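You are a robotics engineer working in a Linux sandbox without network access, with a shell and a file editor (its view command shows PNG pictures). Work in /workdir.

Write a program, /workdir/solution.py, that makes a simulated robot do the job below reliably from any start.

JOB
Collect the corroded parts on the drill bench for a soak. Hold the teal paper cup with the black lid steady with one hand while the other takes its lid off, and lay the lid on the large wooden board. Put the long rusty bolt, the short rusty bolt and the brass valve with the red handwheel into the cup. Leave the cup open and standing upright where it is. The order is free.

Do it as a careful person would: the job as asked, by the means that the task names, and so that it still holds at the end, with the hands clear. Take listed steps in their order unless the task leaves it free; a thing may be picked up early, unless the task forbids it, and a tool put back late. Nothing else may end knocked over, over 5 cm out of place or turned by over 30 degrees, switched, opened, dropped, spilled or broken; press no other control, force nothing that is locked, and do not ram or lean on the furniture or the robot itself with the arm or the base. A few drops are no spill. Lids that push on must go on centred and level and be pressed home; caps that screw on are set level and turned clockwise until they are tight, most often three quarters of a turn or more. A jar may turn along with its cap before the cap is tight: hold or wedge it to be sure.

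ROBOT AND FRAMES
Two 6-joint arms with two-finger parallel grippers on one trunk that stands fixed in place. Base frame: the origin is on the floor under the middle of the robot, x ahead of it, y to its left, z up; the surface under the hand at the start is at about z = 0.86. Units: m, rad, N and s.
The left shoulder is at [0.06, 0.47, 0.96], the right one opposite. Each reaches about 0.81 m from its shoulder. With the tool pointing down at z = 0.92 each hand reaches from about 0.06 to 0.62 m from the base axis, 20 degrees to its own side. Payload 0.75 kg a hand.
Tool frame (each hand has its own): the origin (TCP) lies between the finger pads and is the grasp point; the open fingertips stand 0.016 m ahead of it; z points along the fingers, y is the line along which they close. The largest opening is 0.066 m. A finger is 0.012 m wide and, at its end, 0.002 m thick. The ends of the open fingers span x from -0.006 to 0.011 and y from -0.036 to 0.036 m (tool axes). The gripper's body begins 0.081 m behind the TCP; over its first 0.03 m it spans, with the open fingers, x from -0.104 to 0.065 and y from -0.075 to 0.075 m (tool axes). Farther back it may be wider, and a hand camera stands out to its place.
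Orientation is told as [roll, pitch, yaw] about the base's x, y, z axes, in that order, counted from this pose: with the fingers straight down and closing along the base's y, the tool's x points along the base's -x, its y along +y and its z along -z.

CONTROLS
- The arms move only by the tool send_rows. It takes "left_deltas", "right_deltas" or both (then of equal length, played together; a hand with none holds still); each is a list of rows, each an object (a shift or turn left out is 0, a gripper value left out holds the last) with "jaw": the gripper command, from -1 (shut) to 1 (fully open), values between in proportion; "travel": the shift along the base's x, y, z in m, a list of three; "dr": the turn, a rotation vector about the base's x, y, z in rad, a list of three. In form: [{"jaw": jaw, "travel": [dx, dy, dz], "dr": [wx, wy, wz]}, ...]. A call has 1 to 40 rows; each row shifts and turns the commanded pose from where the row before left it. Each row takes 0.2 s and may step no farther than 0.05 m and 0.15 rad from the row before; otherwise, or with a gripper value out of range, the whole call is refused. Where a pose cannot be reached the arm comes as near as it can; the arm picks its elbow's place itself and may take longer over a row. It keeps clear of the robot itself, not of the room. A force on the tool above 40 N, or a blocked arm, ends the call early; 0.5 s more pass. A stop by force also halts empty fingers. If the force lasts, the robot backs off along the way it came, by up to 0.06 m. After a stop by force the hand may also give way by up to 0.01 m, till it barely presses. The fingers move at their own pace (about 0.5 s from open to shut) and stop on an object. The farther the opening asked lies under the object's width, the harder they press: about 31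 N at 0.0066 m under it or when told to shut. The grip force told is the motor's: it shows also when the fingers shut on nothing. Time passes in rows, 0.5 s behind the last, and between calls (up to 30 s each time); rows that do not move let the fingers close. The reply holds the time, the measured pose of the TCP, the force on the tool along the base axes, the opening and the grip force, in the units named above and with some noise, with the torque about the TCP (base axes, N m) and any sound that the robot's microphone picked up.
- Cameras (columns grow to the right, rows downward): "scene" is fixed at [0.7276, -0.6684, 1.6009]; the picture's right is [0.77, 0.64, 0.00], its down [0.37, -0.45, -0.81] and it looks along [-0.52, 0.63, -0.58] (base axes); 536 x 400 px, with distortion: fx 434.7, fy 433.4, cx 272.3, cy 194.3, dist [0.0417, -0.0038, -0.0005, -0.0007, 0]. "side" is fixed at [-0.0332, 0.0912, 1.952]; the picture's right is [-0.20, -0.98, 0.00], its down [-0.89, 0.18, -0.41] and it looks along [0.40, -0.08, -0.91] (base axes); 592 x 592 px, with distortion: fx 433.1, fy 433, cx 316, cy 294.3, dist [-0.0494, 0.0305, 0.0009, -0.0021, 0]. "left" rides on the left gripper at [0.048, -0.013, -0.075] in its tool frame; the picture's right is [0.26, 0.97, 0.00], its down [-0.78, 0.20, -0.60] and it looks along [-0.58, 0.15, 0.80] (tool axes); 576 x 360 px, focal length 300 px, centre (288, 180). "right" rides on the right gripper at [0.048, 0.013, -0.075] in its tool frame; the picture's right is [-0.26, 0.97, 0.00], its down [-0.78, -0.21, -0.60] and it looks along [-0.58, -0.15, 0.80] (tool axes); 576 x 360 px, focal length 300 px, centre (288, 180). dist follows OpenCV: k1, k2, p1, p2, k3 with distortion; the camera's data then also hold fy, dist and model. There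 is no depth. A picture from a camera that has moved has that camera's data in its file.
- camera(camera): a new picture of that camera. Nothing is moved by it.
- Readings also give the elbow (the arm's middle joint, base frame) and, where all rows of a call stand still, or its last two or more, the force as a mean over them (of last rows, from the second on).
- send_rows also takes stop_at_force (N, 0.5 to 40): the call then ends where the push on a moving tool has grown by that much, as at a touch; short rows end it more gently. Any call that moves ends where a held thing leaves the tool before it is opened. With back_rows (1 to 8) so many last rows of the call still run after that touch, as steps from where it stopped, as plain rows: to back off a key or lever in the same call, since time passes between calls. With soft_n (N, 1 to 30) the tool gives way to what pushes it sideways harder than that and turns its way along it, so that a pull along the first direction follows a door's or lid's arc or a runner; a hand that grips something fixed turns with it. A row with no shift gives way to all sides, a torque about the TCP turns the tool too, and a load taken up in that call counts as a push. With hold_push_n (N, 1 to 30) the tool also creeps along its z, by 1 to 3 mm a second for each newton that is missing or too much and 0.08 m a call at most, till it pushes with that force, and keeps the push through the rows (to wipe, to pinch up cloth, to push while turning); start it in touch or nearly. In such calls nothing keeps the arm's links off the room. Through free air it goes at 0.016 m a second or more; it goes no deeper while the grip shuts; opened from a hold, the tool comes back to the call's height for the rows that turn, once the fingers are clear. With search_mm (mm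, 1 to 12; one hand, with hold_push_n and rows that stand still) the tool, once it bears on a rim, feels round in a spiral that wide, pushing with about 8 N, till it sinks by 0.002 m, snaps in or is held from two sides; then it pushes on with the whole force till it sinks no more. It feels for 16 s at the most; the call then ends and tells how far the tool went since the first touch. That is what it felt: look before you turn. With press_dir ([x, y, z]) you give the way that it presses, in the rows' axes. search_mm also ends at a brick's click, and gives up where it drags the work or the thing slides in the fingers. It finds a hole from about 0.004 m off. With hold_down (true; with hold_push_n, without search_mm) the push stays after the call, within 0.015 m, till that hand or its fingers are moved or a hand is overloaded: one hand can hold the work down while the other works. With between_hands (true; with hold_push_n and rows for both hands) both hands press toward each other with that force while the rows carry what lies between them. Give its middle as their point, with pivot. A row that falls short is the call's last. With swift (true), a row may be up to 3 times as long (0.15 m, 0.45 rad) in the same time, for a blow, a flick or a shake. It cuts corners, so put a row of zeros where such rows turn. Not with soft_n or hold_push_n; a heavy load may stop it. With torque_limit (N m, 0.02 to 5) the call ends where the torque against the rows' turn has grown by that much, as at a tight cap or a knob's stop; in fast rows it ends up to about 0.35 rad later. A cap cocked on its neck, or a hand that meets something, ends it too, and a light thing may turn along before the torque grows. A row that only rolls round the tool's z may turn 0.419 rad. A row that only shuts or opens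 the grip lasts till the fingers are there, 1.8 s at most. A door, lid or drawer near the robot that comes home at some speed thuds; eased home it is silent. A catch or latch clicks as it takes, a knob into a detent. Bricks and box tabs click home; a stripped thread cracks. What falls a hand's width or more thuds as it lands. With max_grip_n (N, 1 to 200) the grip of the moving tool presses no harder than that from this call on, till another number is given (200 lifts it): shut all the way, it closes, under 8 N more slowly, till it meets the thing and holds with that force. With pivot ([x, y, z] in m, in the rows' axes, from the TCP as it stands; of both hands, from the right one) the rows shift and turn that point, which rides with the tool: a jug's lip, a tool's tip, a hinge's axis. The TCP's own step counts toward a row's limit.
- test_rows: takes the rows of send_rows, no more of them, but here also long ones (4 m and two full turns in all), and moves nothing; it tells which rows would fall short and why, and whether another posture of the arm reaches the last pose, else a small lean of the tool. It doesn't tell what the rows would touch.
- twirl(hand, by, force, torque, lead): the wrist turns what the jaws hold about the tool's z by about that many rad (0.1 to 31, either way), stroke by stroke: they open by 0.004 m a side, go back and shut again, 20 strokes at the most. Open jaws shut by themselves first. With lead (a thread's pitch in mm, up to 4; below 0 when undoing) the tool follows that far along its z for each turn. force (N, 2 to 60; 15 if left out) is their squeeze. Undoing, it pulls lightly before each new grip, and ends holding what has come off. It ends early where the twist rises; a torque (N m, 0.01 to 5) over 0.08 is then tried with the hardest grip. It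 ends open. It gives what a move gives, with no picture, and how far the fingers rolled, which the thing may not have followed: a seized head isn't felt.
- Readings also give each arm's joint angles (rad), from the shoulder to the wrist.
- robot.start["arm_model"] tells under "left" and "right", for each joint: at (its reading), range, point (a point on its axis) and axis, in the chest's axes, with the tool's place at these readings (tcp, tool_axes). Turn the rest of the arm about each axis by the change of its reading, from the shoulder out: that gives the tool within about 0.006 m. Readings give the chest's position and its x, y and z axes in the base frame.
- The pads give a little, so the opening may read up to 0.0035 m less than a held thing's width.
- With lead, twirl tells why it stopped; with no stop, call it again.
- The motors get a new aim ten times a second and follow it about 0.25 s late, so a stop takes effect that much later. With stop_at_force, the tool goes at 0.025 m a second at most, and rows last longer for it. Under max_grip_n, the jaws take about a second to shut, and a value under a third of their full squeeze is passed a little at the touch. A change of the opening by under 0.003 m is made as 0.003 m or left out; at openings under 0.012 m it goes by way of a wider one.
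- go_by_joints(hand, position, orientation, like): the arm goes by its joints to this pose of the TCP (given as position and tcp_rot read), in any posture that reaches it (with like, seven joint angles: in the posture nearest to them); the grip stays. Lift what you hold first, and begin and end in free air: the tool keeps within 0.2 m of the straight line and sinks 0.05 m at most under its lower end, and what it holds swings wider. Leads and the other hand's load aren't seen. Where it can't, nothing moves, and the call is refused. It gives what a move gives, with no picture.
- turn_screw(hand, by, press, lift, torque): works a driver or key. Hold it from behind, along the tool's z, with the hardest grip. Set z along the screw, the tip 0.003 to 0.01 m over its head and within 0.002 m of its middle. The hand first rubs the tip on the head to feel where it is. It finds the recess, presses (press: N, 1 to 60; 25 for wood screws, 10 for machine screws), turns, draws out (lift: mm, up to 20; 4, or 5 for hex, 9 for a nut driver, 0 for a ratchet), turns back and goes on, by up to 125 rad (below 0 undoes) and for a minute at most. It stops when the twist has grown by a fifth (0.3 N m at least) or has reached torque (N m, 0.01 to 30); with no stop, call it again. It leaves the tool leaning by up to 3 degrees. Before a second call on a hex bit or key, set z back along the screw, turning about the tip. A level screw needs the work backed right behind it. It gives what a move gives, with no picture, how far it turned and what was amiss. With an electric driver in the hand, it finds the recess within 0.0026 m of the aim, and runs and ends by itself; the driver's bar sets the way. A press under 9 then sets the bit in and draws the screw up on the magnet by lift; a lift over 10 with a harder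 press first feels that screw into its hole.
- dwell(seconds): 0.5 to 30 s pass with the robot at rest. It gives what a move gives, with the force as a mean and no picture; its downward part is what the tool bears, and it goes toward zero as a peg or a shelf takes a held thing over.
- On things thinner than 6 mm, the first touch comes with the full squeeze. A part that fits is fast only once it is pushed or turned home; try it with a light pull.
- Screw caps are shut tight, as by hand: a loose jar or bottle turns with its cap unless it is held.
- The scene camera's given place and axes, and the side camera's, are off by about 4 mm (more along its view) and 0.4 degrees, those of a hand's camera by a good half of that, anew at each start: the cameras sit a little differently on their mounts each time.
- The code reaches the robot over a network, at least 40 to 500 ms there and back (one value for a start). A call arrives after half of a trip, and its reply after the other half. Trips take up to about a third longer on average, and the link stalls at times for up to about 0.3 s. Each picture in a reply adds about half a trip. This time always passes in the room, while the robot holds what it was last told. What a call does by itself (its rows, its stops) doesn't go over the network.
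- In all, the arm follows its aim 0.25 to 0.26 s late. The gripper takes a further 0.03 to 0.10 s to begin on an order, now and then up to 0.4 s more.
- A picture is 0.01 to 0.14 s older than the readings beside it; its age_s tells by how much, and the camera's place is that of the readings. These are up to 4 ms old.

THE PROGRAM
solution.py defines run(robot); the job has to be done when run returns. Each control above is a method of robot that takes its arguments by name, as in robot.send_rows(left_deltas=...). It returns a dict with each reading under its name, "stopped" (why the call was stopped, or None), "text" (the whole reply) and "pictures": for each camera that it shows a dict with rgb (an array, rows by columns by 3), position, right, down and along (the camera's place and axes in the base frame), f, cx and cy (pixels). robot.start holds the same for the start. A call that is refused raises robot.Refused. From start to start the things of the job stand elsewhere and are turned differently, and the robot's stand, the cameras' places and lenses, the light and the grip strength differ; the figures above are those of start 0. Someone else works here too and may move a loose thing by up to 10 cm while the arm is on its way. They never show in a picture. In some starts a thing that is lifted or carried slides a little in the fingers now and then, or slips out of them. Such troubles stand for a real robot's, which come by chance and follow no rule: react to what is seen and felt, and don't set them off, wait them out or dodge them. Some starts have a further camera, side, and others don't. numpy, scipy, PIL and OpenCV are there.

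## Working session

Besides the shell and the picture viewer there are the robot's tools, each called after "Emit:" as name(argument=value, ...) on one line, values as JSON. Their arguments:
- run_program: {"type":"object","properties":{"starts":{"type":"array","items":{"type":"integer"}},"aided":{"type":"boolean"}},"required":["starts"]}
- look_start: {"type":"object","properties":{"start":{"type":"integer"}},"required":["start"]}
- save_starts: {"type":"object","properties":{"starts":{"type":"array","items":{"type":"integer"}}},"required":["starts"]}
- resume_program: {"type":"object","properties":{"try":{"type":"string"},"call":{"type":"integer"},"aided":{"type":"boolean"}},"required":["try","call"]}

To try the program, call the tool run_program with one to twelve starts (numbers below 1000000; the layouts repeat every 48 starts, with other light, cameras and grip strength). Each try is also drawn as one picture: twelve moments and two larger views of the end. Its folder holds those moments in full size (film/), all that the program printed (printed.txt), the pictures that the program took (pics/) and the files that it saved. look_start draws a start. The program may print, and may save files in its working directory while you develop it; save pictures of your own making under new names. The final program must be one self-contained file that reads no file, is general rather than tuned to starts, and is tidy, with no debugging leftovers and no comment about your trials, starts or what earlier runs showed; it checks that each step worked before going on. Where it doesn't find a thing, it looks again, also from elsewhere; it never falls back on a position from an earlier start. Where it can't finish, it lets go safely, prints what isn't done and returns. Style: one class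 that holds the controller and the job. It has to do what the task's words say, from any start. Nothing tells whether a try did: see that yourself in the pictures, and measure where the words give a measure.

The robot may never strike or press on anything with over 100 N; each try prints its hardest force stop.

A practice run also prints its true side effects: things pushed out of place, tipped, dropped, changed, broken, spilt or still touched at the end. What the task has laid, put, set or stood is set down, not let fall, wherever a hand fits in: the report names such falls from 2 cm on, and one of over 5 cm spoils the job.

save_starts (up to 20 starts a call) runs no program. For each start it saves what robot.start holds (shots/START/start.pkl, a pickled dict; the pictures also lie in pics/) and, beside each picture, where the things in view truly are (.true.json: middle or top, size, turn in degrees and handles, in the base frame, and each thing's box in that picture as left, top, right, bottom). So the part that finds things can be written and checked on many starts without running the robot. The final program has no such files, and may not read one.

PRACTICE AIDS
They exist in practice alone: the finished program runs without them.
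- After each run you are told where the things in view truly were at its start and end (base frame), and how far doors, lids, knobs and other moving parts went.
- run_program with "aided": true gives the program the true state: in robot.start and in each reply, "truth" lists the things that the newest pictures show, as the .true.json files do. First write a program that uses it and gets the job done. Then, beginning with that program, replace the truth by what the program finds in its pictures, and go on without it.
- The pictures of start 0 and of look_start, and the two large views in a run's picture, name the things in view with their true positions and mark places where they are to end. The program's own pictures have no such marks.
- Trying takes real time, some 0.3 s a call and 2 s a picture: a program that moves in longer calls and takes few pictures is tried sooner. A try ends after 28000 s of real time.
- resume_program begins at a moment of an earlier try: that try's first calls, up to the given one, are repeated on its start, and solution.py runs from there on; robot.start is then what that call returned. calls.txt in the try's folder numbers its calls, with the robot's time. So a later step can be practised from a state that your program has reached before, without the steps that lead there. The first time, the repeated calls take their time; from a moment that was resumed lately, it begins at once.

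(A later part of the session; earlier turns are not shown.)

```bash
cd /workdir && cat src/d_controller.py
```

```text
class SoakJob:
    """The controller of both arms, and the job."""

    def __init__(self, robot):
        self.robot = robot
        self.reading = robot.start
        self.cameras = [name for name in robot.start["pictures"] if name not in SIDE]
        self.state = np.zeros(29)
        self.doubt = np.diag(np.square(2 * ARM_DOUBT + [0.03, 0.03, 0.0005, 0.001, 0.001]))
        self.aim = {hand: self.read_joints(hand) for hand in SIDE}
        self.load = {hand: None for hand in SIDE}
        self.colours = {}
        self.views = []
        self.drill = None
        self.wood_votes = np.zeros(MAP.shape[:2])
        self.wood = self.wood_votes - 1         # how far each cell of the map lies inside the wood
        self.board = None                       # the same for the board alone
        self.parts = {}                         # those that have been found on the bench
        self.traces = []                        # places where there may be more
        self.wanted = list(PARTS)               # those that aren't in the cup yet
        self.cup_height = CUP_RIM + LID_HEIGHT
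        self.cup_home = None
        self.cup_turn = 0.0                     # by how much the cup has been turned since
        self.cup_held = False
        self.lid_loose = False
        self.lid = None                         # where it lies, once it has been laid down

    # ---------------------------------------------------------------------------- the estimate

    @property
    def cup(self):
        return self.state[CUP_STATE].copy()

    def errors(self, hand):
        return self.state[ARM_STATE[hand]]

    def read_joints(self, hand, place=None):
        """The joint readings, steadied by the more exact reading of the TCP's place."""
        q = np.delete(self.reading[f"{hand}_joint angles"], 2) * joint_signs(hand)
        jacobian = slope(lambda angles: forward(hand, angles)[0], q)
        miss = self.reading[f"{hand}_position"] - forward(hand, q)[0]
        return q + jacobian.T @ np.linalg.solve(jacobian @ jacobian.T + 0.01 * np.eye(3), miss)

    def joints(self, hand):
        return self.read_joints(hand) + self.errors(hand)[:6]

    def pose(self, hand):
        return forward(hand, self.joints(hand))[:2]

    def opening(self, hand):
        return self.reading[f"{hand}_opening"]

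    def balls(self, hand):
        return arm_balls(hand, self.joints(hand), self.opening(hand), self.load[hand])

    def learn(self, expected, measured, noise, gate=30.0):
        """An iterated Kalman update; a measurement that contradicts the estimate is turned down."""
        state = self.state
        for _ in range(3):
            jacobian = slope(expected, state)
            miss = measured - expected(state) + jacobian @ (state - self.state)
            weight = np.linalg.inv(jacobian @ self.doubt @ jacobian.T + noise)
            gain = self.doubt @ jacobian.T @ weight
            state = self.state + gain @ miss
        if miss @ weight @ miss > gate:
            return False
        self.state, self.doubt = state, self.doubt - gain @ jacobian @ self.doubt
        self.doubt = (self.doubt + self.doubt.T) / 2
        return True

    def doubt_cup(self, shift=0.1, lean=0.0):
        self.doubt[CUP_STATE, CUP_STATE] += np.diag(np.square([shift, shift, 0.03 * lean, lean, lean]))

    # --------------------------------------------------------------------------------- looking

    def look(self, camera, picture=None):
        view = make_view(picture or self.call("camera", camera=camera)["pictures"][camera])
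        if camera in SIDE:
            seat, seat_axes = camera_mount(camera)
            axes, q = view.axes @ seat_axes.T, self.read_joints(camera)
            exact = [p for p in inverse(camera, view.place - axes @ seat, axes) if np.abs(p - q).max() < 0.02]
            view.hand, view.read_q, view.opening = camera, exact[0] if exact else q, self.opening(camera)
            self.place_view(view)
            place, axes = self.pose(camera)
            for side in (1, -1):
                paint_hull(view.hidden, project(view, place + finger_points(view.opening, side) @ axes.T))
        for hand in SIDE:
            if hand != camera:
                paint_arm(view, self.balls(hand))
        view.hidden = grown(view.hidden, 5).astype(np.uint8)
        view.squash = self.cup_held * CUP_SQUASH * unit(self.pose("left")[1][:, 1] * [1, 1, 0])
        colours = bench_colours(view)
        unclipped = colours[colours.max(1) < 250]
        if len(unclipped) > 400 or camera not in self.colours and len(unclipped) > 20:
            self.colours.setdefault(camera, []).append(np.median(unclipped, 0))
        bench = np.median(self.colours.get(camera, [BENCH_COLOUR]), 0)
        balance(view, bench * (np.median(colours[:, 1]) / bench[1] if len(colours) > 100 else 1))
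        self.views.append(view)
        return view

    def place_view(self, view):
        if view.hand:
            view.place, view.axes = camera_pose(view.hand, view.read_q, self.errors(view.hand))

    def sight_cup(self, view):
        """Learns from a hand camera's view of the cup; tells whether it shows the cup at all."""
        def expected(state):
            place, axes = camera_pose(view.hand, view.read_q, state[ARM_STATE[view.hand]])
            change, cup = view.axes @ axes.T, state[CUP_STATE]
            axis = change @ cup_axes(cup)[:, 2]
            return np.r_[view.place + change @ (cup[:3] - place), axis[:2] / axis[2]]

        outlines = (fit_cup_outline(view, guess, [0.03, 0.03, 0.03, 0.08, 0.08])[0]
                    for guess in [self.cup] + cup_guesses(view))
        for rough in chain(outlines, [self.cup] * self.cup_held):
            fit = rough is not None and fit_cup_dots(view, rough)
            if not fit:
                continue
            noise = fit[1] + np.diag(np.square([0.0006] * 3 + [0.002] * 2))
            for shift, lean in ((0, 0), (0.1, 0), (0, 0.1)):
                self.doubt_cup(shift, lean)
                if self.learn(expected, fit[0], noise):
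                    view.cup_moved = shift + lean > 0
                    self.place_view(view)
                    return True
        return False

    def viewpoints(self, hand, target, headings, dips, rolls, distance):
        """Free arm postures whose camera sees the target between the fingers."""
        seat, seat_axes = camera_mount(hand)
        sight = unit(seat_axes @ [0.04 * -SIDE[hand], -0.12, 1])
        world, outward = self.world(hand), heading_of(target - SHOULDER[hand])
        found = []
        for heading, dip, roll in product(headings, dips, rolls):
            axes = tool_axes(outward + heading, dip, roll) @ about_y(np.arctan2(-sight[0], sight[2]))
            found += inverse(hand, target - axes @ (seat + distance * sight), axes)
        return [q for q in found if q[2] > 0.75 and abs(q[4]) > 0.2 and self.clearance(hand, q, world) > 0.03]

    # ---------------------------------------------------------------------------- keeping clear

    def world(self, hand, without=(), opening=None):
        """What this hand has to keep clear of; 'without' names what it is meant to touch."""
        other = self.balls(OTHER[hand])
        other[:, 3] = np.maximum(other[:, 3], 0.01)
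        balls = [other] + [part_balls(part) for name, part in self.parts.items() if name not in without]
        if self.lid is not None and "lid" not in without:
            balls.append(lid_balls(self.lid + 0.008 * UP, np.eye(3)))
        boxes = [ROOM, DRILL + self.drill] + ([] if "bench" in without else [CLUTTER])
        return SimpleNamespace(boxes=np.vstack(boxes), balls=np.vstack(balls), opening=opening or self.opening(hand),
                               load=None if "load" in without else self.load[hand], without=without, cup=self.cup)

    def clearance(self, hand, q, world):
        balls = arm_balls(hand, q, world.opening, world.load)
        body = np.vstack([balls[32:32 + len(GRIPPER)], balls[-11:]])
        over_bench, by_cup = (body if name in world.without else balls for name in ("bench", "cup"))
        aside, above = -map_value(self.wood, balls), balls[:, 2] - BOARD_TOP
        to_wood = np.hypot(np.maximum(aside, 0), np.maximum(above, 0)) + np.minimum(np.maximum(aside, above), 0)
        gaps = [(over_bench[:, 2] - over_bench[:, 3]).min() - TABLE, (to_wood - balls[:, 3]).min(),
                gap_to_boxes(np.delete(balls, [-4, -3], 0), world.boxes),
                gap_to_balls(balls, world.balls), gap_to_cup(by_cup, world.cup, self.cup_height)]
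        if gap_to_balls(balls[:-11], balls[-11:-5]) < 0 or gap_to_balls(balls[:-11], balls[-4:-2]) < 0:
            gaps.append(-0.01)
        return min(gaps)

    def route(self, hand, goal):
        """Postures that lead to the goal by straight joint moves through free air, or None."""
        start, world = self.joints(hand), self.world(hand)
        ends = [(forward(hand, q)[0], self.clearance(hand, q, world)) for q in (start, goal)]
        known = {}

        def free(first, last):
            key = first.tobytes() + last.tobytes()
            if key not in known:
                known[key] = all(
                    self.clearance(hand, q, world) > min(0.03, *(
                        gap - 0.004 + 0.15 * norm(forward(hand, q)[0] - place) for place, gap in ends))
                    for q in np.linspace(first, last, 2 + int(norm((last - first) * JOINT_SWEEP) / 0.02)))
            return known[key]

        def near(q):
            lifts = [q + [swing, back, bend, 0, 0, 0] for swing, back, bend in
                     product((0, -0.3, 0.3), (-0.15, -0.35, -0.6), (-0.25, 0, 0.3))]
            return [q] + [p for p in lifts if np.all((p > JOINT_LOW) & (p < JOINT_HIGH))
                          and self.clearance(hand, p, world) > 0.03]

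        if free(start, goal):
            return [goal]
        routes = [[start, out, back, goal] for out, back in product(near(start), near(goal))]
        for way in sorted(routes, key=lambda way: norm(np.diff(way, axis=0) * JOINT_SWEEP).sum()):
            if free(way[0], way[1]) and free(way[2], way[3]) and free(way[1], way[2]):
                return [q for before, q in zip(way, way[1:]) if q is not before]
        return None

    def plan(self, hand, options, world, margin=0.008, keep=4, from_here=False):
        """The best options, each a cost and poses to pass on straight lines, that the arm can follow."""
        start, plans = self.joints(hand), []
        rated = [(option.cost + 0.3 * norm((q - start) * JOINT_SWEEP), q, option)
                 for option in options for q in ([start] if from_here else inverse(hand, *option.poses[0]))]
        for cost, first, option in sorted(rated, key=lambda entry: entry[0]):
            if len(plans) >= keep and cost > sorted(plan.cost for plan in plans)[keep - 1]:
                break
            path = [first]
            for pose in option.poses[0 if from_here else 1:]:
                line = straight(hand, path[-1], *pose)
                if line is None:
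                    break
                path += line
            else:
                elbow, wrist = np.abs(path).min(0)[[2, 4]]
                gap = min(self.clearance(hand, q, world) for q in path) if wrist > 0.12 else 0
                if gap > margin:
                    cost += 20 * max(0.025 - gap, 0) + 5 * max(0.35 - wrist, 0) + 4 * max(BENT - elbow, 0)
                    plans.append(SimpleNamespace(**{**vars(option), "cost": cost, "first": first}))
        return sorted(plans, key=lambda plan: plan.cost)[:keep]

    def begin(self, hand, plans):
        """Brings the arm to the first pose of the best plan that it can get to."""
        return next((plan for plan in plans if self.swing(hand, plan.first)), None)

    # ---------------------------------------------------------------------------------- moving

    def call(self, control, **arguments):
        reply = getattr(self.robot, control)(**arguments)
        self.reading = {**self.reading, **reply}
        for sound in re.findall(r"heard:.*", reply["text"]):
            for word in re.findall(r"pop|snap", sound):
                self.lid_loose = word == "pop"
        return reply

    def lead(self, hand, lead, before, q):
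        """The motors' lead on the joints that takes up their play for the step to q."""
        down, up = joint_play(hand, q)
        return np.where(q - before > 4e-4, np.maximum(lead, up), np.where(q - before < -4e-4, np.minimum(lead, down), lead))

    def swing(self, hand, goal):
        """Goes to a posture through free air and comes to rest; tells whether it got there."""
        way = self.route(hand, goal)
        if way is None:
            return False
        for stop in way:
            start = self.joints(hand)
            legs = 1 + int(norm((stop - start) * JOINT_SWEEP) / 0.3)
            if not all(self.go_by_joints(hand, q) for q in np.linspace(start, stop, legs + 1)[1:]):
                return False
        self.call("dwell", seconds=0.5)
        return np.abs(self.joints(hand) - goal).max() < 0.15

    def go_by_joints(self, hand, q):
        """One straight move of the joints; by rows if the arm is stretched or the robot finds no way."""
        start, (down, up) = self.joints(hand), joint_play(hand, q)
        aim = q - self.errors(hand)[:6] + self.lead(hand, (down + up) / 2, start, q)
        place, axes, _ = forward(hand, aim)
        if min(start[2], q[2]) > BENT:
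            with suppress(self.robot.Refused):
                reply = self.call("go_by_joints", hand=hand, position=place.tolist(),
                                  orientation=Rotation.from_matrix(axes @ TOOL_DOWN).as_euler("xyz").tolist(),
                                  like=np.insert(aim * joint_signs(hand), 2, 0).tolist())
                self.aim[hand] = self.read_joints(hand) if reply["stopped"] else aim
                return not reply["stopped"]
        steps = np.abs(q - start) / [0.05, 0.04, 0.05, 0.1, 0.1, 0.12]
        return self.follow(hand, np.linspace(start, q, 2 + int(steps.max()))[1:])

    def rest(self, hand):
        return np.abs(self.joints(hand) - REST).max() < 0.15 or self.swing(hand, REST)

    def follow(self, hand, path, **options):
        """Moves along a joint path by rows; tells whether it ran to its end."""
        before, offsets = self.joints(hand), self.errors(hand)[:6]
        down, up = joint_play(hand, before)
        aim, rows = self.aim[hand], []
        lead = np.clip(aim + offsets - before, 1.5 * down - 0.02, 1.5 * up + 0.02)
        for q in path:
            lead = self.lead(hand, lead, before, q)
            (start, start_axes, _), (place, axes, _) = forward(hand, aim), forward(hand, q - offsets + lead)
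            twist = turn_between(start_axes, axes)
            count = 1 + int(max(norm(place - start) / 0.045, norm(twist) / 0.14))
            rows += count * [{"travel": ((place - start) / count).tolist(), "dr": (twist / count).tolist()}]
            before, aim = q, q - offsets + lead
        self.aim[hand] = aim
        return self.send(hand, rows + [{}], **options)

    def send(self, hand, rows, **options):
        for first in range(0, len(rows), 40):
            if self.call("send_rows", **{f"{hand}_deltas": rows[first:first + 40]}, **options)["stopped"]:
                self.aim[hand] = self.read_joints(hand)
                return False
        return True

    def glide(self, hand, place, axes=None, step=0.02, within=None):
        """Goes on a straight line to a pose, correcting till it is 'within' that of its place."""
        axes = self.pose(hand)[1] if axes is None else axes
        for _ in range(4):
            path = straight(hand, self.joints(hand), place, axes, step, 1.2)
            if path is None or not self.follow(hand, path):
                return False
            if within is None or norm(self.pose(hand)[0] - place) < within:
                break
        return True

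    def shift(self, hand, by, step=0.02):
        return self.glide(hand, self.pose(hand)[0] + by, step=step)

    def open(self, hand, opening=WIDE):
        self.send(hand, [{"jaw": min(2 * opening / WIDE - 1, 1)}, {}, {}], max_grip_n=200)

    def close(self, hand, force=200):
        """Shuts the fingers with at most this force and tells the opening."""
        self.send(hand, [{"jaw": -1}] + 4 * [{}], max_grip_n=force)
        for _ in range(6):
            before = self.opening(hand)
            self.send(hand, [{}])
            if abs(self.opening(hand) - before) < 0.0004:
                break
        return self.opening(hand)

    # ----------------------------------------------------------------------------- calibration

    def find_cup(self, views):
        """Sets the cup roughly from any view that shows it."""
        fits = [fit_cup_outline(view, guess, [0.04, 0.04, 0.002, 0.005, 0.005]) + (view,)
                for view in views for guess in cup_guesses(view)]
        fits = [(share + 0.3 * (view is views[0]), cup) for cup, share, view in fits if share > 0.15]
        if fits:
            self.state[CUP_STATE] = [*max(fits, key=lambda fit: fit[0])[1][:2], CUP_FOOT, 0, 0]
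            self.doubt_cup()
        return bool(fits)

    def calibrate(self, hand, count):
        """Looks at the cup from the postures that tell most about the arm's joint offsets."""
        def worth(q):
            def expected(state):
                place, axes = camera_pose(hand, q - self.errors(hand)[:6], state[ARM_STATE[hand]])
                cup = state[CUP_STATE]
                return np.r_[(cup[:3] - place) @ axes / 0.001, cup_axes(cup)[:, 2] @ axes / 0.003]
            jacobian = slope(expected, self.state)
            gain = np.linalg.slogdet(np.eye(6) + jacobian @ self.doubt @ jacobian.T)[1]
            return gain - 2.5 * norm((q - self.joints(hand)) * JOINT_SWEEP)

        sightings, been = 0, []
        for _ in range(2 * count + 2):
            options = []
            for distance in (0.24, 0.32, 0.4):
                if len(options) < 5:
                    options += [q for q in self.viewpoints(hand, self.cup[:3] + 0.085 * UP, (-0.7, -0.35, 0, 0.35, 0.7),
                                                           (0.25, 0.5, 0.75), (-1.5, -0.75, 0, 0.75, 1.5), distance)
                                if all(norm(q - p) > 0.7 for p in been)]
            for q in sorted(options, key=worth, reverse=True)[:8]:
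                if self.swing(hand, q):
                    break
            been.append(self.joints(hand))
            sightings += self.sight_cup(self.look(hand))
            if sightings == count:
                return True
        return False

    def calibrate_camera(self, hand):
        """Learns how the camera sits on its mount from where it sees the open fingers."""
        shifts = np.array([finger_edge_shifts(view) for view in self.views
                           if view.hand == hand and view.opening > WIDE - 0.001])
        for column, row in zip(shifts.T, finger_edge_slopes(hand)):
            seen = column[np.isfinite(column)]
            if len(seen) and np.sum(np.abs(seen - np.median(seen)) < 0.5) >= 2:
                self.learn(lambda state: row[None] @ state[ARM_STATE[hand]][6:], np.median(seen), np.eye(1), gate=16)

    # ------------------------------------------------------------------------ finding the things

    def past_cup(self, view):
        """A copy of a view, placed by the newest estimate, in which the cup counts as hidden."""
        view = SimpleNamespace(**{**vars(view), "hidden": view.hidden.copy()})
        self.place_view(view)
        outline = on_cup(self.cup, np.arange(12)[:, None] * np.pi / 6, np.array([0, self.cup_height]),
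                         np.array([CUP_RADIUS, LID_RADIUS]) + 0.008)
        paint_hull(view.hidden, project(view, outline))
        return view

    def find_drill(self):
        evidence = sum(drill_evidence(self.past_cup(view)) for view in self.views if view.hand != "right")
        places = DRILL_PLACES[evidence > evidence.max() - 0.001]
        self.drill = np.r_[places.min(0), places.max(0)]

    def notice(self, view):
        """Brings the wood's map and the parts' places up to date with a view."""
        view = self.past_cup(view)
        evidence = wood_evidence(view) * (1 if view.hand else 0.6)
        self.wood_votes = np.where(evidence != 0, 0.35 * self.wood_votes + evidence, self.wood_votes)
        wood = opened(closed(self.wood_votes > 0, 0.012), 0.044)
        wood |= self.board is not None and self.board > 0
        self.wood = np.minimum(distances(wood), 1) - np.minimum(distances(~wood), 1)
        for name, part in list(self.parts.items()) if view.hand else ():
            fit = fit_part(view, [part])
            if part.near and fit.found > 0.3 and fit.missed < 0.3 * fit.found:
                self.parts[name] = fit
            elif part.near and fit.missed > max(0.25, fit.found):
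                del self.parts[name]
        names = [name for name in self.wanted if name not in self.parts or view.hand and not self.parts[name].near]
        for name, fit in find_parts(view, names, self.wood).items():
            if all(gap_to_balls(part_balls(fit), part_balls(part)) > -0.006
                   for other, part in self.parts.items() if other != name and part.near):
                self.parts[name] = fit
        self.traces = find_traces(view, set(names) - set(self.parts), self.wood) + self.traces

    def look_at(self, place, distance=0.32):
        """A view of a place on the bench by a free hand, from where it hasn't been looked at before."""
        target, options = np.r_[place[:2], TABLE], []
        for hand in ("right",) if self.cup_held else SIDE:
            for q in self.viewpoints(hand, target, (-0.6, 0, 0.6), (0.9, 1.15, 1.4), (-2.4, -1.5, 0, 1.5, 2.4), distance):
                eye = camera_pose(hand, q - self.errors(hand)[:6], self.errors(hand))[0]
                behind_cup = gap_to_cup(np.c_[np.linspace(eye, target, 12), np.full(12, 0.04)], self.cup, CUP_RIM) < 0
                stale = any(norm(view.place - eye) < 0.05 for view in self.views[-8:])
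                options.append((norm((q - self.joints(hand)) * JOINT_SWEEP) + norm((eye - target)[:2]) * 2
                                + behind_cup + stale + 0.4 * (hand == "left"), hand, q))
        for _, hand, q in sorted(options, key=lambda option: option[0])[:6]:
            if self.swing(hand, q):
                view = self.look(hand)
                self.notice(view)
                if hand == "left":
                    self.rest("left")
                return view
        return None

    def survey(self, names, near=None):
        """Looks about till these parts have been seen from close by; tells whether they all were."""
        self.traces = []
        for camera in self.cameras:
            self.notice(self.look(camera))
        spots, visited = ([] if near is None else [near]) + SEARCH_SPOTS, []
        while spots and not all(name in self.parts and self.parts[name].near for name in names):
            rough = [part for part in self.parts.values() if part.name in names and not part.near]
            known = visited + [part.place for part in self.parts.values()]
            traces = [place for place in self.traces if all(norm(place - other) > 0.06 for other in known)]
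            visited.append(rough[0].place if rough else traces[0] if traces else spots.pop(0))
            self.look_at(visited[-1])
            if rough and self.parts[rough[0].name] is rough[0]:
                spots.insert(0, self.parts.pop(rough[0].name).place)
            spots = spots[:30 - len(visited)]
        return all(name in self.parts for name in names)

    def find_board(self):
        """Looks about for the board, and at it from close by."""
        for spot in [None] + SEARCH_SPOTS[::-1]:
            if spot is not None:
                self.look_at(spot, 0.36)
            if self.wood.max() > 0.045:
                self.look_at(MAP[self.wood > self.wood.max() - 0.01].mean(0), 0.36)
                self.board = fit_board(self.wood_votes)
                if self.board is not None:
                    self.wood = np.maximum(self.wood, self.board)
                    return True
        return False

    def board_stays(self):
        """Looks whether the board still lies where it did, and fits it anew if not."""
        for camera in self.cameras + ["right"]:
            self.notice(self.look(camera))
        board = fit_board(self.wood_votes)
        if board is None or np.abs(board - self.board)[self.board > 0].max() < 0.025:
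            return True
        self.board = board
        return False
```

```bash
cd /workdir && cat src/e_job.py src/z_run.py
```

```text
    # --------------------------------------------------------------------------------- the cup

    def cup_grip(self, heading, back=0.0, up=0.0, place=None):
        """The left hand's pose about the cup's foot, the only place narrow enough for the fingers."""
        foot = np.r_[self.cup[:2] if place is None else place, CUP_GRIP_HEIGHT + up]
        return foot - level(heading) * (CUP_LEAD + back), tool_axes(heading, 0.47)

    def see_cup(self, hand):
        """Sights the cup from where the hand is, else from elsewhere; tells whether it stood as thought."""
        before, view = self.cup, self.look(hand)
        if self.sight_cup(view):
            return norm(self.cup[:2] - before[:2]) < 0.015
        rough, share = fit_cup_outline(view, before, [0.03, 0.03, 0.003, 0.01, 0.01])
        if share > 0.6 and norm(rough[:2] - before[:2]) < 0.005:
            return True
        self.find_cup([self.look(camera) for camera in self.cameras])
        self.calibrate(hand, 1)
        return False

    def hold_cup(self):
        """Grips the cup so that the fingers close along the line on which the right hand will push."""
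        for _ in range(0 if self.cup_held else 6):
            self.open("left")
            outward = heading_of(self.cup[:3] - SHOULDER["left"])
            square = heading_of(self.cup[:3] - SHOULDER["right"]) - np.pi / 2
            options = [SimpleNamespace(heading=heading, cost=0.3 * abs(heading - outward) + abs(heading - square),
                                       poses=[self.cup_grip(heading, *at) for at in ((0.09, 0.05), (0.06, 0.004), (0, 0))])
                       for heading in outward + np.arange(-0.9, 1.3, 0.1)]
            grip = self.begin("left", self.plan("left", options, self.world("left", ("cup", "bench")), 0.004))
            if grip is None:
                self.rest("right")
                continue
            for back, up, within in ((0.06, 0.004, 0.003), (0.03, 0, 0.0012), (-0.002, 0, 0.002)):
                if not self.see_cup("left"):
                    break
                self.glide("left", *self.cup_grip(grip.heading, back, up), step=0.005, within=within)
            else:
                self.cup_held = True
                if self.grip_cup():
                    break
                self.release_cup()
        return self.cup_held

    def grip_cup(self):
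        """Shuts the left hand on the cup, which centres it between the fingers, and holds it down."""
        if self.close("left", CUP_GRIP) < 0.045:
            return False
        self.seat_cup()
        place, axes = self.pose("left")
        self.state[CUP_STATE] = [*(place + CUP_LEAD * level(heading_of(axes[:, 2])))[:2], CUP_FOOT, 0, 0]
        self.doubt_cup(0.003, 0.02)
        return True

    def seat_cup(self):
        """Lowers the left hand till the cup bears lightly on the bench."""
        self.shift("left", min(CUP_GRIP_HEIGHT - self.pose("left")[0][2], -0.001) * UP, 0.003)

    def regrip_cup(self):
        """Lets the cup settle on its foot and takes it again."""
        self.seat_cup()
        self.open("left")
        self.shift("left", (CUP_GRIP_HEIGHT - self.pose("left")[0][2]) * UP, 0.003)
        return self.grip_cup()

    def release_cup(self):
        """Lets go of the cup, backs away and looks how it stands."""
        if self.cup_held:
            self.open("left")
            back = -level(heading_of(self.pose("left")[1][:, 2]))
            self.shift("left", 0.06 * back + 0.004 * UP, 0.005)
            self.shift("left", 0.02 * back + 0.05 * UP)
            self.cup_held = False
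            self.doubt_cup(0.003, 0.03)
            self.sight_cup(self.look("left"))

    def move_cup(self, places):
        """Slides the held cup to the best of these places, or lifts it over what lies in the way."""
        heading, options = heading_of(self.pose("left")[1][:, 2]), []
        for place, lift, by in product(places, (0.002, 0.07), np.arange(-0.9, 0.91, 0.3)):
            crowded = sum(max(0.14 - norm(part.place - place), 0) for part in self.parts.values())
            poses = [self.cup_grip(heading, 0, lift), self.cup_grip(heading + by, 0, lift, place),
                     self.cup_grip(heading + by, 0, 0, place), self.cup_grip(heading + by, 0.05, 0.004, place)]
            cost = 5 * norm(place - self.cup[:2]) + 10 * (lift + crowded) + 2 * abs(self.cup_turn + by)
            options.append(SimpleNamespace(by=by, poses=poses, cost=cost))
        world = self.world("left", ("bench",))
        world.load, world.cup = in_tool(cup_balls(self.cup), *self.pose("left")), self.cup - [0, 0, 1, 0, 0]
        plans = self.plan("left", options, world, 0.0, from_here=True)
        if not plans:
            return False
        self.cup_turn += plans[0].by
        arrived = all(self.glide("left", *pose, step=0.005, within=0.002) for pose in plans[0].poses[:3])
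        return self.regrip_cup() and arrived

    def bring_cup_in_reach(self):
        """Moves the cup toward the right hand if that can't work over it where it stands."""
        if norm(self.cup[:2] - SHOULDER["right"][:2]) < 0.725 and self.lid_plans():
            return True
        grid = MAP[::5, ::5, :2][self.wood[::5, ::5] < -0.06]
        reach, way = norm(grid - SHOULDER["right"][:2]), norm(grid - self.cup[:2])
        places = grid[(reach > 0.64) & (reach < 0.715) & (grid[:, 0] > 0.345) & (way > 0.02) & (way < 0.35)]
        return self.move_cup(places) and self.calibrate("right", 2)

    # --------------------------------------------------------------------------------- the lid

    def by_lid(self, way, radius, up, aside=0.0, opening=WIDE):
        """The right hand's pose with its lower fingertip at a radius and a height from the rim's middle."""
        axes = cup_axes(self.cup) @ tool_axes(way.heading, LID_DIP, way.roll)
        tip = on_cup(self.cup, way.heading + np.pi, CUP_RIM + up, radius) + aside * axes[:, 0]
        return tip - TIP * axes[:, 2] + opening / 2 * axes[:, 1] * np.sign(axes[2, 1]), axes

    def lid_plans(self):
        outward = heading_of(self.cup[:3] - SHOULDER["right"])
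        holding = self.pose("left")[1][:, 2]
        options = [SimpleNamespace(heading=heading, roll=roll, cost=0.5 * abs(heading - outward) + abs(level(heading) @ holding))
                   for heading in outward + np.arange(-0.6, 0.61, 0.1) for roll in (np.pi / 2, -np.pi / 2)]
        for way in options:
            way.poses = [self.by_lid(way, 0.09, -0.009, 0.025), self.by_lid(way, 0.042, -0.007),
                         self.by_lid(way, 0.006, -0.004), self.by_lid(way, 0.02, 0.035)]
        return self.plan("right", options, self.world("right", ("cup",), WIDE))

    def prise_lid(self, way, press):
        """Sets the lower fingertip on the wall under the lid's edge and raises it by closing the grip."""
        self.glide("right", *self.by_lid(way, 0.057, -0.009), step=0.01, within=0.0015)
        self.glide("right", *self.by_lid(way, 0.0437 - press, -0.006), step=0.004, within=0.0012)
        for opening in np.arange(0.058, 0.02, -0.004):
            self.open("right", opening)
            if self.lid_loose:
                self.open("right", max(opening - 0.008, 0.024))
                break
        return self.lid_loose

    def take_lid(self, press):
        """Prises the lid's edge up, slides the lower finger under it and lifts it off in the grip."""
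        self.open("right")
        way = self.begin("right", self.lid_plans())
        if way is None or not self.see_cup("right"):
            return False
        ahead = level(way.heading)
        self.prise_lid(way, press)
        for by, up in ((0.005, 0.002), (0.007, 0.001), (0.017, 0.002)):
            if self.lid_loose:
                self.shift("right", by * ahead + up * UP, 0.002)
        if not self.lid_loose:
            self.glide("right", *self.by_lid(way, 0.09, -0.009), step=0.01)
            return False
        self.close("right", 10)
        self.shift("right", 0.04 * UP - 0.01 * ahead, 0.005)
        if not self.holds_lid():
            return False
        self.load["right"], self.cup_height = lid_balls(LID_LEAD * UP, np.eye(3)[:, [0, 2, 1]]), CUP_RIM
        return True

    def holds_lid(self):
        return 0.011 < self.opening("right") < 0.022

    def lay_plans(self, room, height):
        """Ways to lay the lid at a height, well inside a region of the map."""
        options, upper = [], np.sign(self.pose("right")[1][2, 1])
        cells = np.argwhere(room[::3, ::3] > LID_RADIUS + 0.012) * 3
        for cell, by, dip in product(cells[::1 + len(cells) // 40], np.arange(-0.9, 0.91, 0.3), (0.45, 0.55, 0.7)):
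            spot = np.r_[MAP[tuple(cell)][:2], height]
            heading = heading_of(spot - SHOULDER["right"]) + by
            axes = max((tool_axes(heading, dip, roll) for roll in (np.pi / 2, -np.pi / 2)), key=lambda a: upper * a[2, 1])
            edge = spot + LID_RADIUS * level(heading) + 0.003 * UP
            place = edge - (LID_LEAD + LID_RADIUS) * axes[:, 2] + 0.008 * upper * axes[:, 1]
            back = place - 0.035 * level(heading) + 0.004 * UP
            options.append(SimpleNamespace(
                spot=spot, cost=0.3 * abs(by) + 3 * dip + norm(spot - SHOULDER["right"]) - 20 * room[tuple(cell)],
                poses=[(place + 0.06 * UP, axes), (place, axes), (back, axes), (back + 0.06 * UP, axes)]))
        return self.plan("right", options, self.world("right", ("bench", "load"), WIDE), 0.004)

    def lay_lid(self, height):
        """Sets the lid's far edge down and lowers its near edge on the opening finger."""
        plan = self.begin("right", self.lay_plans(self.board if height == BOARD_TOP else self.bare_bench(), height))
        if plan is None or not (self.board_stays() and self.holds_lid()):
            return False
        self.glide("right", plan.poses[1][0] + 0.012 * UP, plan.poses[1][1], step=0.01, within=0.002)
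        self.glide("right", *plan.poses[1], step=0.004)
        for opening in (0.025, 0.04, 0.055, WIDE):
            self.open("right", opening)
        self.load["right"], self.lid = None, plan.spot
        for pose in plan.poses[2:]:
            self.glide("right", *pose, step=0.005)
        return True

    def lid_on_board(self):
        """Looks for the lid where it was laid; tells whether it lies wholly on the board."""
        for _ in range(0 if self.lid is None else 3):
            view = self.look_at(self.lid)
            lid = view and find_lid(self.past_cup(view), BOARD_TOP)
            if lid is not None:
                self.lid = lid
                return map_value(self.board, lid) > LID_RADIUS - 0.01
        return False

    def open_cup(self):
        """Takes the lid off and lays it on the board, or else on the bench; tells whether the cup is open."""
        for press in (0, 0.001, 0.002, 0.003, 0.004, 0.005):
            if self.bring_cup_in_reach() and self.take_lid(press) or self.lid_loose or not self.regrip_cup():
                break
        if self.load["right"] is None:
            return False
        for height in 4 * [BOARD_TOP] + 2 * [TABLE]:
            if self.holds_lid() and self.lay_lid(height):
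                return True
        if not self.holds_lid():
            self.load["right"] = None
        return self.load["right"] is None

    def bare_bench(self):
        """How far each cell of the map lies inside the free part of the bench."""
        things = [self.cup[:2]] + [part.place for part in self.parts.values()]
        return np.min([-self.wood, 0.2 - np.abs(MAP[..., 0] - 0.5), 0.3 - np.abs(MAP[..., 1] + 0.15)]
                      + [norm(MAP[..., :2] - place) - 0.06 for place in things], axis=0)

    # ------------------------------------------------------------------------------- the parts

    def part_grip(self, part, grip, back=0.0):
        """The pose that grips a part near one end, the fingers tilted toward its other end."""
        shape, end = PARTS[part.name], level(part.heading + grip.end)
        axes = turn(grip.lean * end) @ tool_axes(part.heading + grip.end + np.pi, np.pi / 2 - grip.tilt, grip.roll)
        point = part_pose(part)[0] + shape.grip * end
        fingers = np.vstack([finger_points(grip.wide, side) for side in (1, -1)]) @ axes.T
        depth = min((point[2] - part.support + fingers[:, 2].min()) / -axes[2, 2], -0.003)
        inward = unit(([0.42, 0.35 * SIDE[grip.hand], 0] - point) * [1, 1, 0])
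        return point + (depth - back) * axes[:, 2] + 0.4 * max(back - 0.03, 0) * inward, axes

    def hold_of(self, part, grip):
        """A gripped part's origin and axes in the tool frame."""
        (place, axes), (origin, own_axes) = self.part_grip(part, grip), part_pose(part)
        return (origin - place) @ axes, axes.T @ own_axes

    def pick_plans(self, hand, part):
        """The best grips of a part that also suit for putting it into the cup; bolts go in head first."""
        options, is_bolt = [], part.name != "valve"
        for end, roll, tilt, lean in product((0, np.pi), (0, np.pi), (0, 0.25, 0.5, 0.75), (0, -0.17, 0.17, -0.35, 0.35)):
            if is_bolt or tilt > 0:
                grip = SimpleNamespace(hand=hand, name=part.name, end=end, roll=roll, tilt=tilt, lean=lean,
                                       wide=PARTS[part.name].wide - 0.03 * abs(lean))
                grip.cost = 1.5 * (is_bolt and end == 0) + abs(tilt - 0.3 - 0.1 * is_bolt) + 4 * abs(lean) + 0.1 * roll
                grip.poses = [self.part_grip(part, grip, back) for back in (0.09, 0.03, 0)]
                grip.hold = self.hold_of(part, grip)
                options.append(grip)
        plans = self.plan(hand, options, self.world(hand, ("bench", part.name), PARTS[part.name].wide), 0.004, 12)
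        return list(islice((plan for plan in plans if self.drop_plans(plan, 1)), 4))

    def drop_plans(self, grip, keep=4):
        """Ways to lower a held part, free end first, as far into the cup as the fingers get.

        Bolts go in at a slant, so that they come to lean on the wall and leave the middle free.
        """
        load, down = placed_balls(grip.name, *grip.hold), -np.cos(grip.end) * grip.hold[1][:, 0]
        mouth, options = on_cup(self.cup, 0, CUP_RIM, 0), []
        outward, opening = heading_of(mouth - SHOULDER[grip.hand]), 2 * load[0, 3] + 0.018
        fingers = np.vstack([np.linspace(points[:-4], points[4:], 6).reshape(-1, 3)
                             for points in (finger_points(opening, 1), finger_points(opening, -1))])
        for by, slant in product(np.arange(-1.2, 1.21, 0.2), (0, 0.12, -0.12, -0.25)):
            axes = tool_axes(outward + by, np.arcsin(down[2]) + PARTS[grip.name].slant + slant, np.pi * (down[0] < 0))
            balls = load[:, :3] @ axes.T
            middle, radius = least_circle(balls, load[:, 3])
            ends = fingers @ axes.T - middle
            low = (0.008 - ends[norm(ends[:, :2]) > 0.035, 2]).max()
            place = mouth - middle + low * UP
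            above = place + (0.02 - low - (balls[:, 2] - load[:, 3]).min()) * UP
            away = place + 0.03 * UP - 0.05 * axes[:, 2]
            if radius < 0.039:
                options.append(SimpleNamespace(cost=0.5 * abs(by) + 3 * abs(slant) + 100 * max(radius - 0.033, 0),
                                               poses=[(above, axes), (place, axes), (away, axes)]))
        return self.plan(grip.hand, options, self.world(grip.hand, ("cup", "load"), opening), 0.004, keep)

    def holds(self, grip):
        return self.opening(grip.hand) > 0.003

    def is_at(self, hand, place, within):
        return norm(self.pose(hand)[0] - place) < within

    def pick(self, hand, name):
        """Takes a part from the bench; returns its grip, or None if it has moved or isn't held."""
        planned = self.parts[name]
        grip = self.begin(hand, self.pick_plans(hand, planned))
        if grip is None:
            return None
        self.open(hand, grip.wide)
        for back, step in ((0.03, 0.01), (0, 0.004)):
            self.notice(self.look(hand))
            part = self.parts.get(name)
            stays = part and norm(part.place - planned.place) < 0.012 and np.cos(part.heading - planned.heading) > 0.97
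            if not (stays and self.glide(hand, *self.part_grip(part, grip, back), step=step, within=0.0015)):
                self.glide(hand, *grip.poses[0])
                return None
        narrowest, widest = PARTS[name].held
        gripped = narrowest < self.close(hand) < widest
        if not gripped:
            self.open(hand, grip.wide)
        grip.poses = [self.part_grip(part, grip, back) for back in (0.09, 0.03, 0)]
        for pose in grip.poses[1::-1]:
            self.glide(hand, *pose, step=0.008)
        del self.parts[name]
        if not (gripped and self.holds(grip)):
            return None
        grip.hold = self.hold_of(part, grip)
        self.load[hand] = placed_balls(name, *grip.hold)
        return grip

    def hold_stays(self, grip):
        """Looks how the held part sits in the fingers; tells whether that is much as it was thought."""
        before, (place, axes) = self.load[grip.hand], self.pose(grip.hand)
        grip.hold = fit_hold(self.look(grip.hand), grip.name, grip.hold, place, axes)
        self.load[grip.hand] = placed_balls(grip.name, *grip.hold)
        moved = (self.load[grip.hand] - before)[:, :3] @ axes.T
        return norm(moved * [1, 1, 0.3]).max() < (0.004 if grip.name == "valve" else 0.008)

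    def put_in_cup(self, grip):
        """Lowers the held part into the cup and lets go of it there; tells whether it did."""
        hand = grip.hand
        for _ in range(5):
            plan = self.begin(hand, self.drop_plans(grip))
            if plan is None:
                break
            above, inside, away = plan.poses
            self.glide(hand, *above, step=0.01, within=0.002)
            if not self.holds(grip):
                break
            if not self.hold_stays(grip):
                continue
            self.glide(hand, *inside, step=0.006, within=0.004)
            if self.is_at(hand, inside[0], 0.01) and self.holds(grip):
                self.open(hand, self.opening(hand) + 0.018)
                self.load[hand] = None
                self.glide(hand, *away, step=0.01)
                return True
            self.glide(hand, *above, step=0.01)
        return False

    def put_back(self, grip):
        """Sets a part down where it was taken, if the hand still holds it; tells whether the hand is free."""
        hand = grip.hand
        if self.holds(grip) and (self.swing(hand, grip.first) or self.rest(hand) and self.swing(hand, grip.first)):
            for pose in grip.poses:
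                self.glide(hand, *pose, step=0.008, within=0.003)
            if self.is_at(hand, grip.poses[-1][0], 0.02):
                self.open(hand, grip.wide)
                self.load[hand] = None
            self.glide(hand, *grip.poses[0])
        if not self.holds(grip):
            self.load[hand] = None
        return self.load[hand] is None

    def collect(self, name):
        """Puts a part into the cup: by the right hand while the left steadies the cup, else by either."""
        place = None
        for _ in range(6):
            if not (name in self.parts and self.parts[name].near or self.survey([name], place)):
                return False
            place, hand = self.parts[name].place, "right"
            if not self.pick_plans(hand, self.parts[name]):
                self.release_cup()
                self.rest("left")
                if not self.pick_plans(hand, self.parts[name]):
                    hand = "left"
                    self.rest("right")
                    self.calibrate(hand, 1)
            grip = self.pick(hand, name)
            done = grip is not None and self.put_in_cup(grip)
            if not (done or grip is None or self.put_back(grip)):
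                break
            self.open(hand)
            if done:
                self.sight_cup(self.look(hand))
                self.wanted.remove(name)
                return True
        return False

    def look_for_strays(self):
        """Looks over the bench and beside the cup; a part that is seen there is wanted again."""
        missing, self.wanted = self.wanted, list(PARTS)
        self.survey([])
        self.look_at(self.cup[:2] + 0.1 * unit(SHOULDER["right"][:2] - self.cup[:2]))
        for part in list(self.parts.values()):
            if not part.near:
                self.look_at(part.place)
        self.parts = {name: part for name, part in self.parts.items() if part.near}
        self.wanted = [name for name in PARTS if name in missing or name in self.parts]

    def fill_cup(self):
        for _ in range(3):
            for name in list(self.wanted):
                self.collect(name)
                if any(load is not None for load in self.load.values()):
                    return
            self.look_for_strays()
            if not self.parts:
                break

    # --------------------------------------------------------------------------------- the job

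    def prepare(self):
        """Finds the cup and the drill, calibrates both arms and surveys the bench."""
        views = [self.look(camera, self.reading["pictures"][camera]) for camera in self.cameras + list(SIDE)]
        for swing in (0, 0.5, 0.9, None):
            self.find_drill()
            if self.find_cup(views):
                break
            if swing is None:
                return False
            for hand in SIDE:
                self.swing(hand, REST - [swing * SIDE[hand], 0, 0, 0, 0, 0])
            views = [self.look(camera) for camera in self.cameras + list(SIDE)]
        for hand in SIDE:
            self.find_drill()
            if not self.calibrate(hand, 4):
                return False
            self.calibrate_camera(hand)
            self.rest("left")
        self.find_drill()
        for view in views[:len(self.cameras)]:
            self.notice(view)
        self.survey(self.wanted)
        return self.find_board()

    def leave_cup(self):
        """Stands the cup back if it had to be moved and clears the hands; tells whether it stands as it stood."""
        self.rest("right")
        stands = self.cup_home is not None
        if stands and norm(self.cup[:2] - self.cup_home) > 0.015 and self.hold_cup():
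            self.move_cup([self.cup_home])
        self.release_cup()
        stands = stands and (self.sight_cup(self.look("left")) or self.calibrate("left", 1))
        self.rest("left")
        return stands and norm(self.cup[3:]) < 0.1 and norm(self.cup[:2] - self.cup_home) < 0.03

    def work(self):
        is_open = lid_laid = False
        if self.prepare() and self.hold_cup():
            self.cup_home = self.cup[:2]
            is_open = self.open_cup()
        if is_open:
            self.regrip_cup()
            self.fill_cup()
            lid_laid = self.lid_on_board()
        steps = {"opening the cup": is_open, "laying the lid on the board": lid_laid,
                 **{f"putting the {name} into the cup": name not in self.wanted for name in PARTS},
                 "leaving the cup upright in its place": self.leave_cup()}
        undone = [step for step, done in steps.items() if not done]
        print("Not done, or not seen to be: " + "; ".join(undone) if undone else "The job is done.")


def run(robot):
    SoakJob(robot).work()
```

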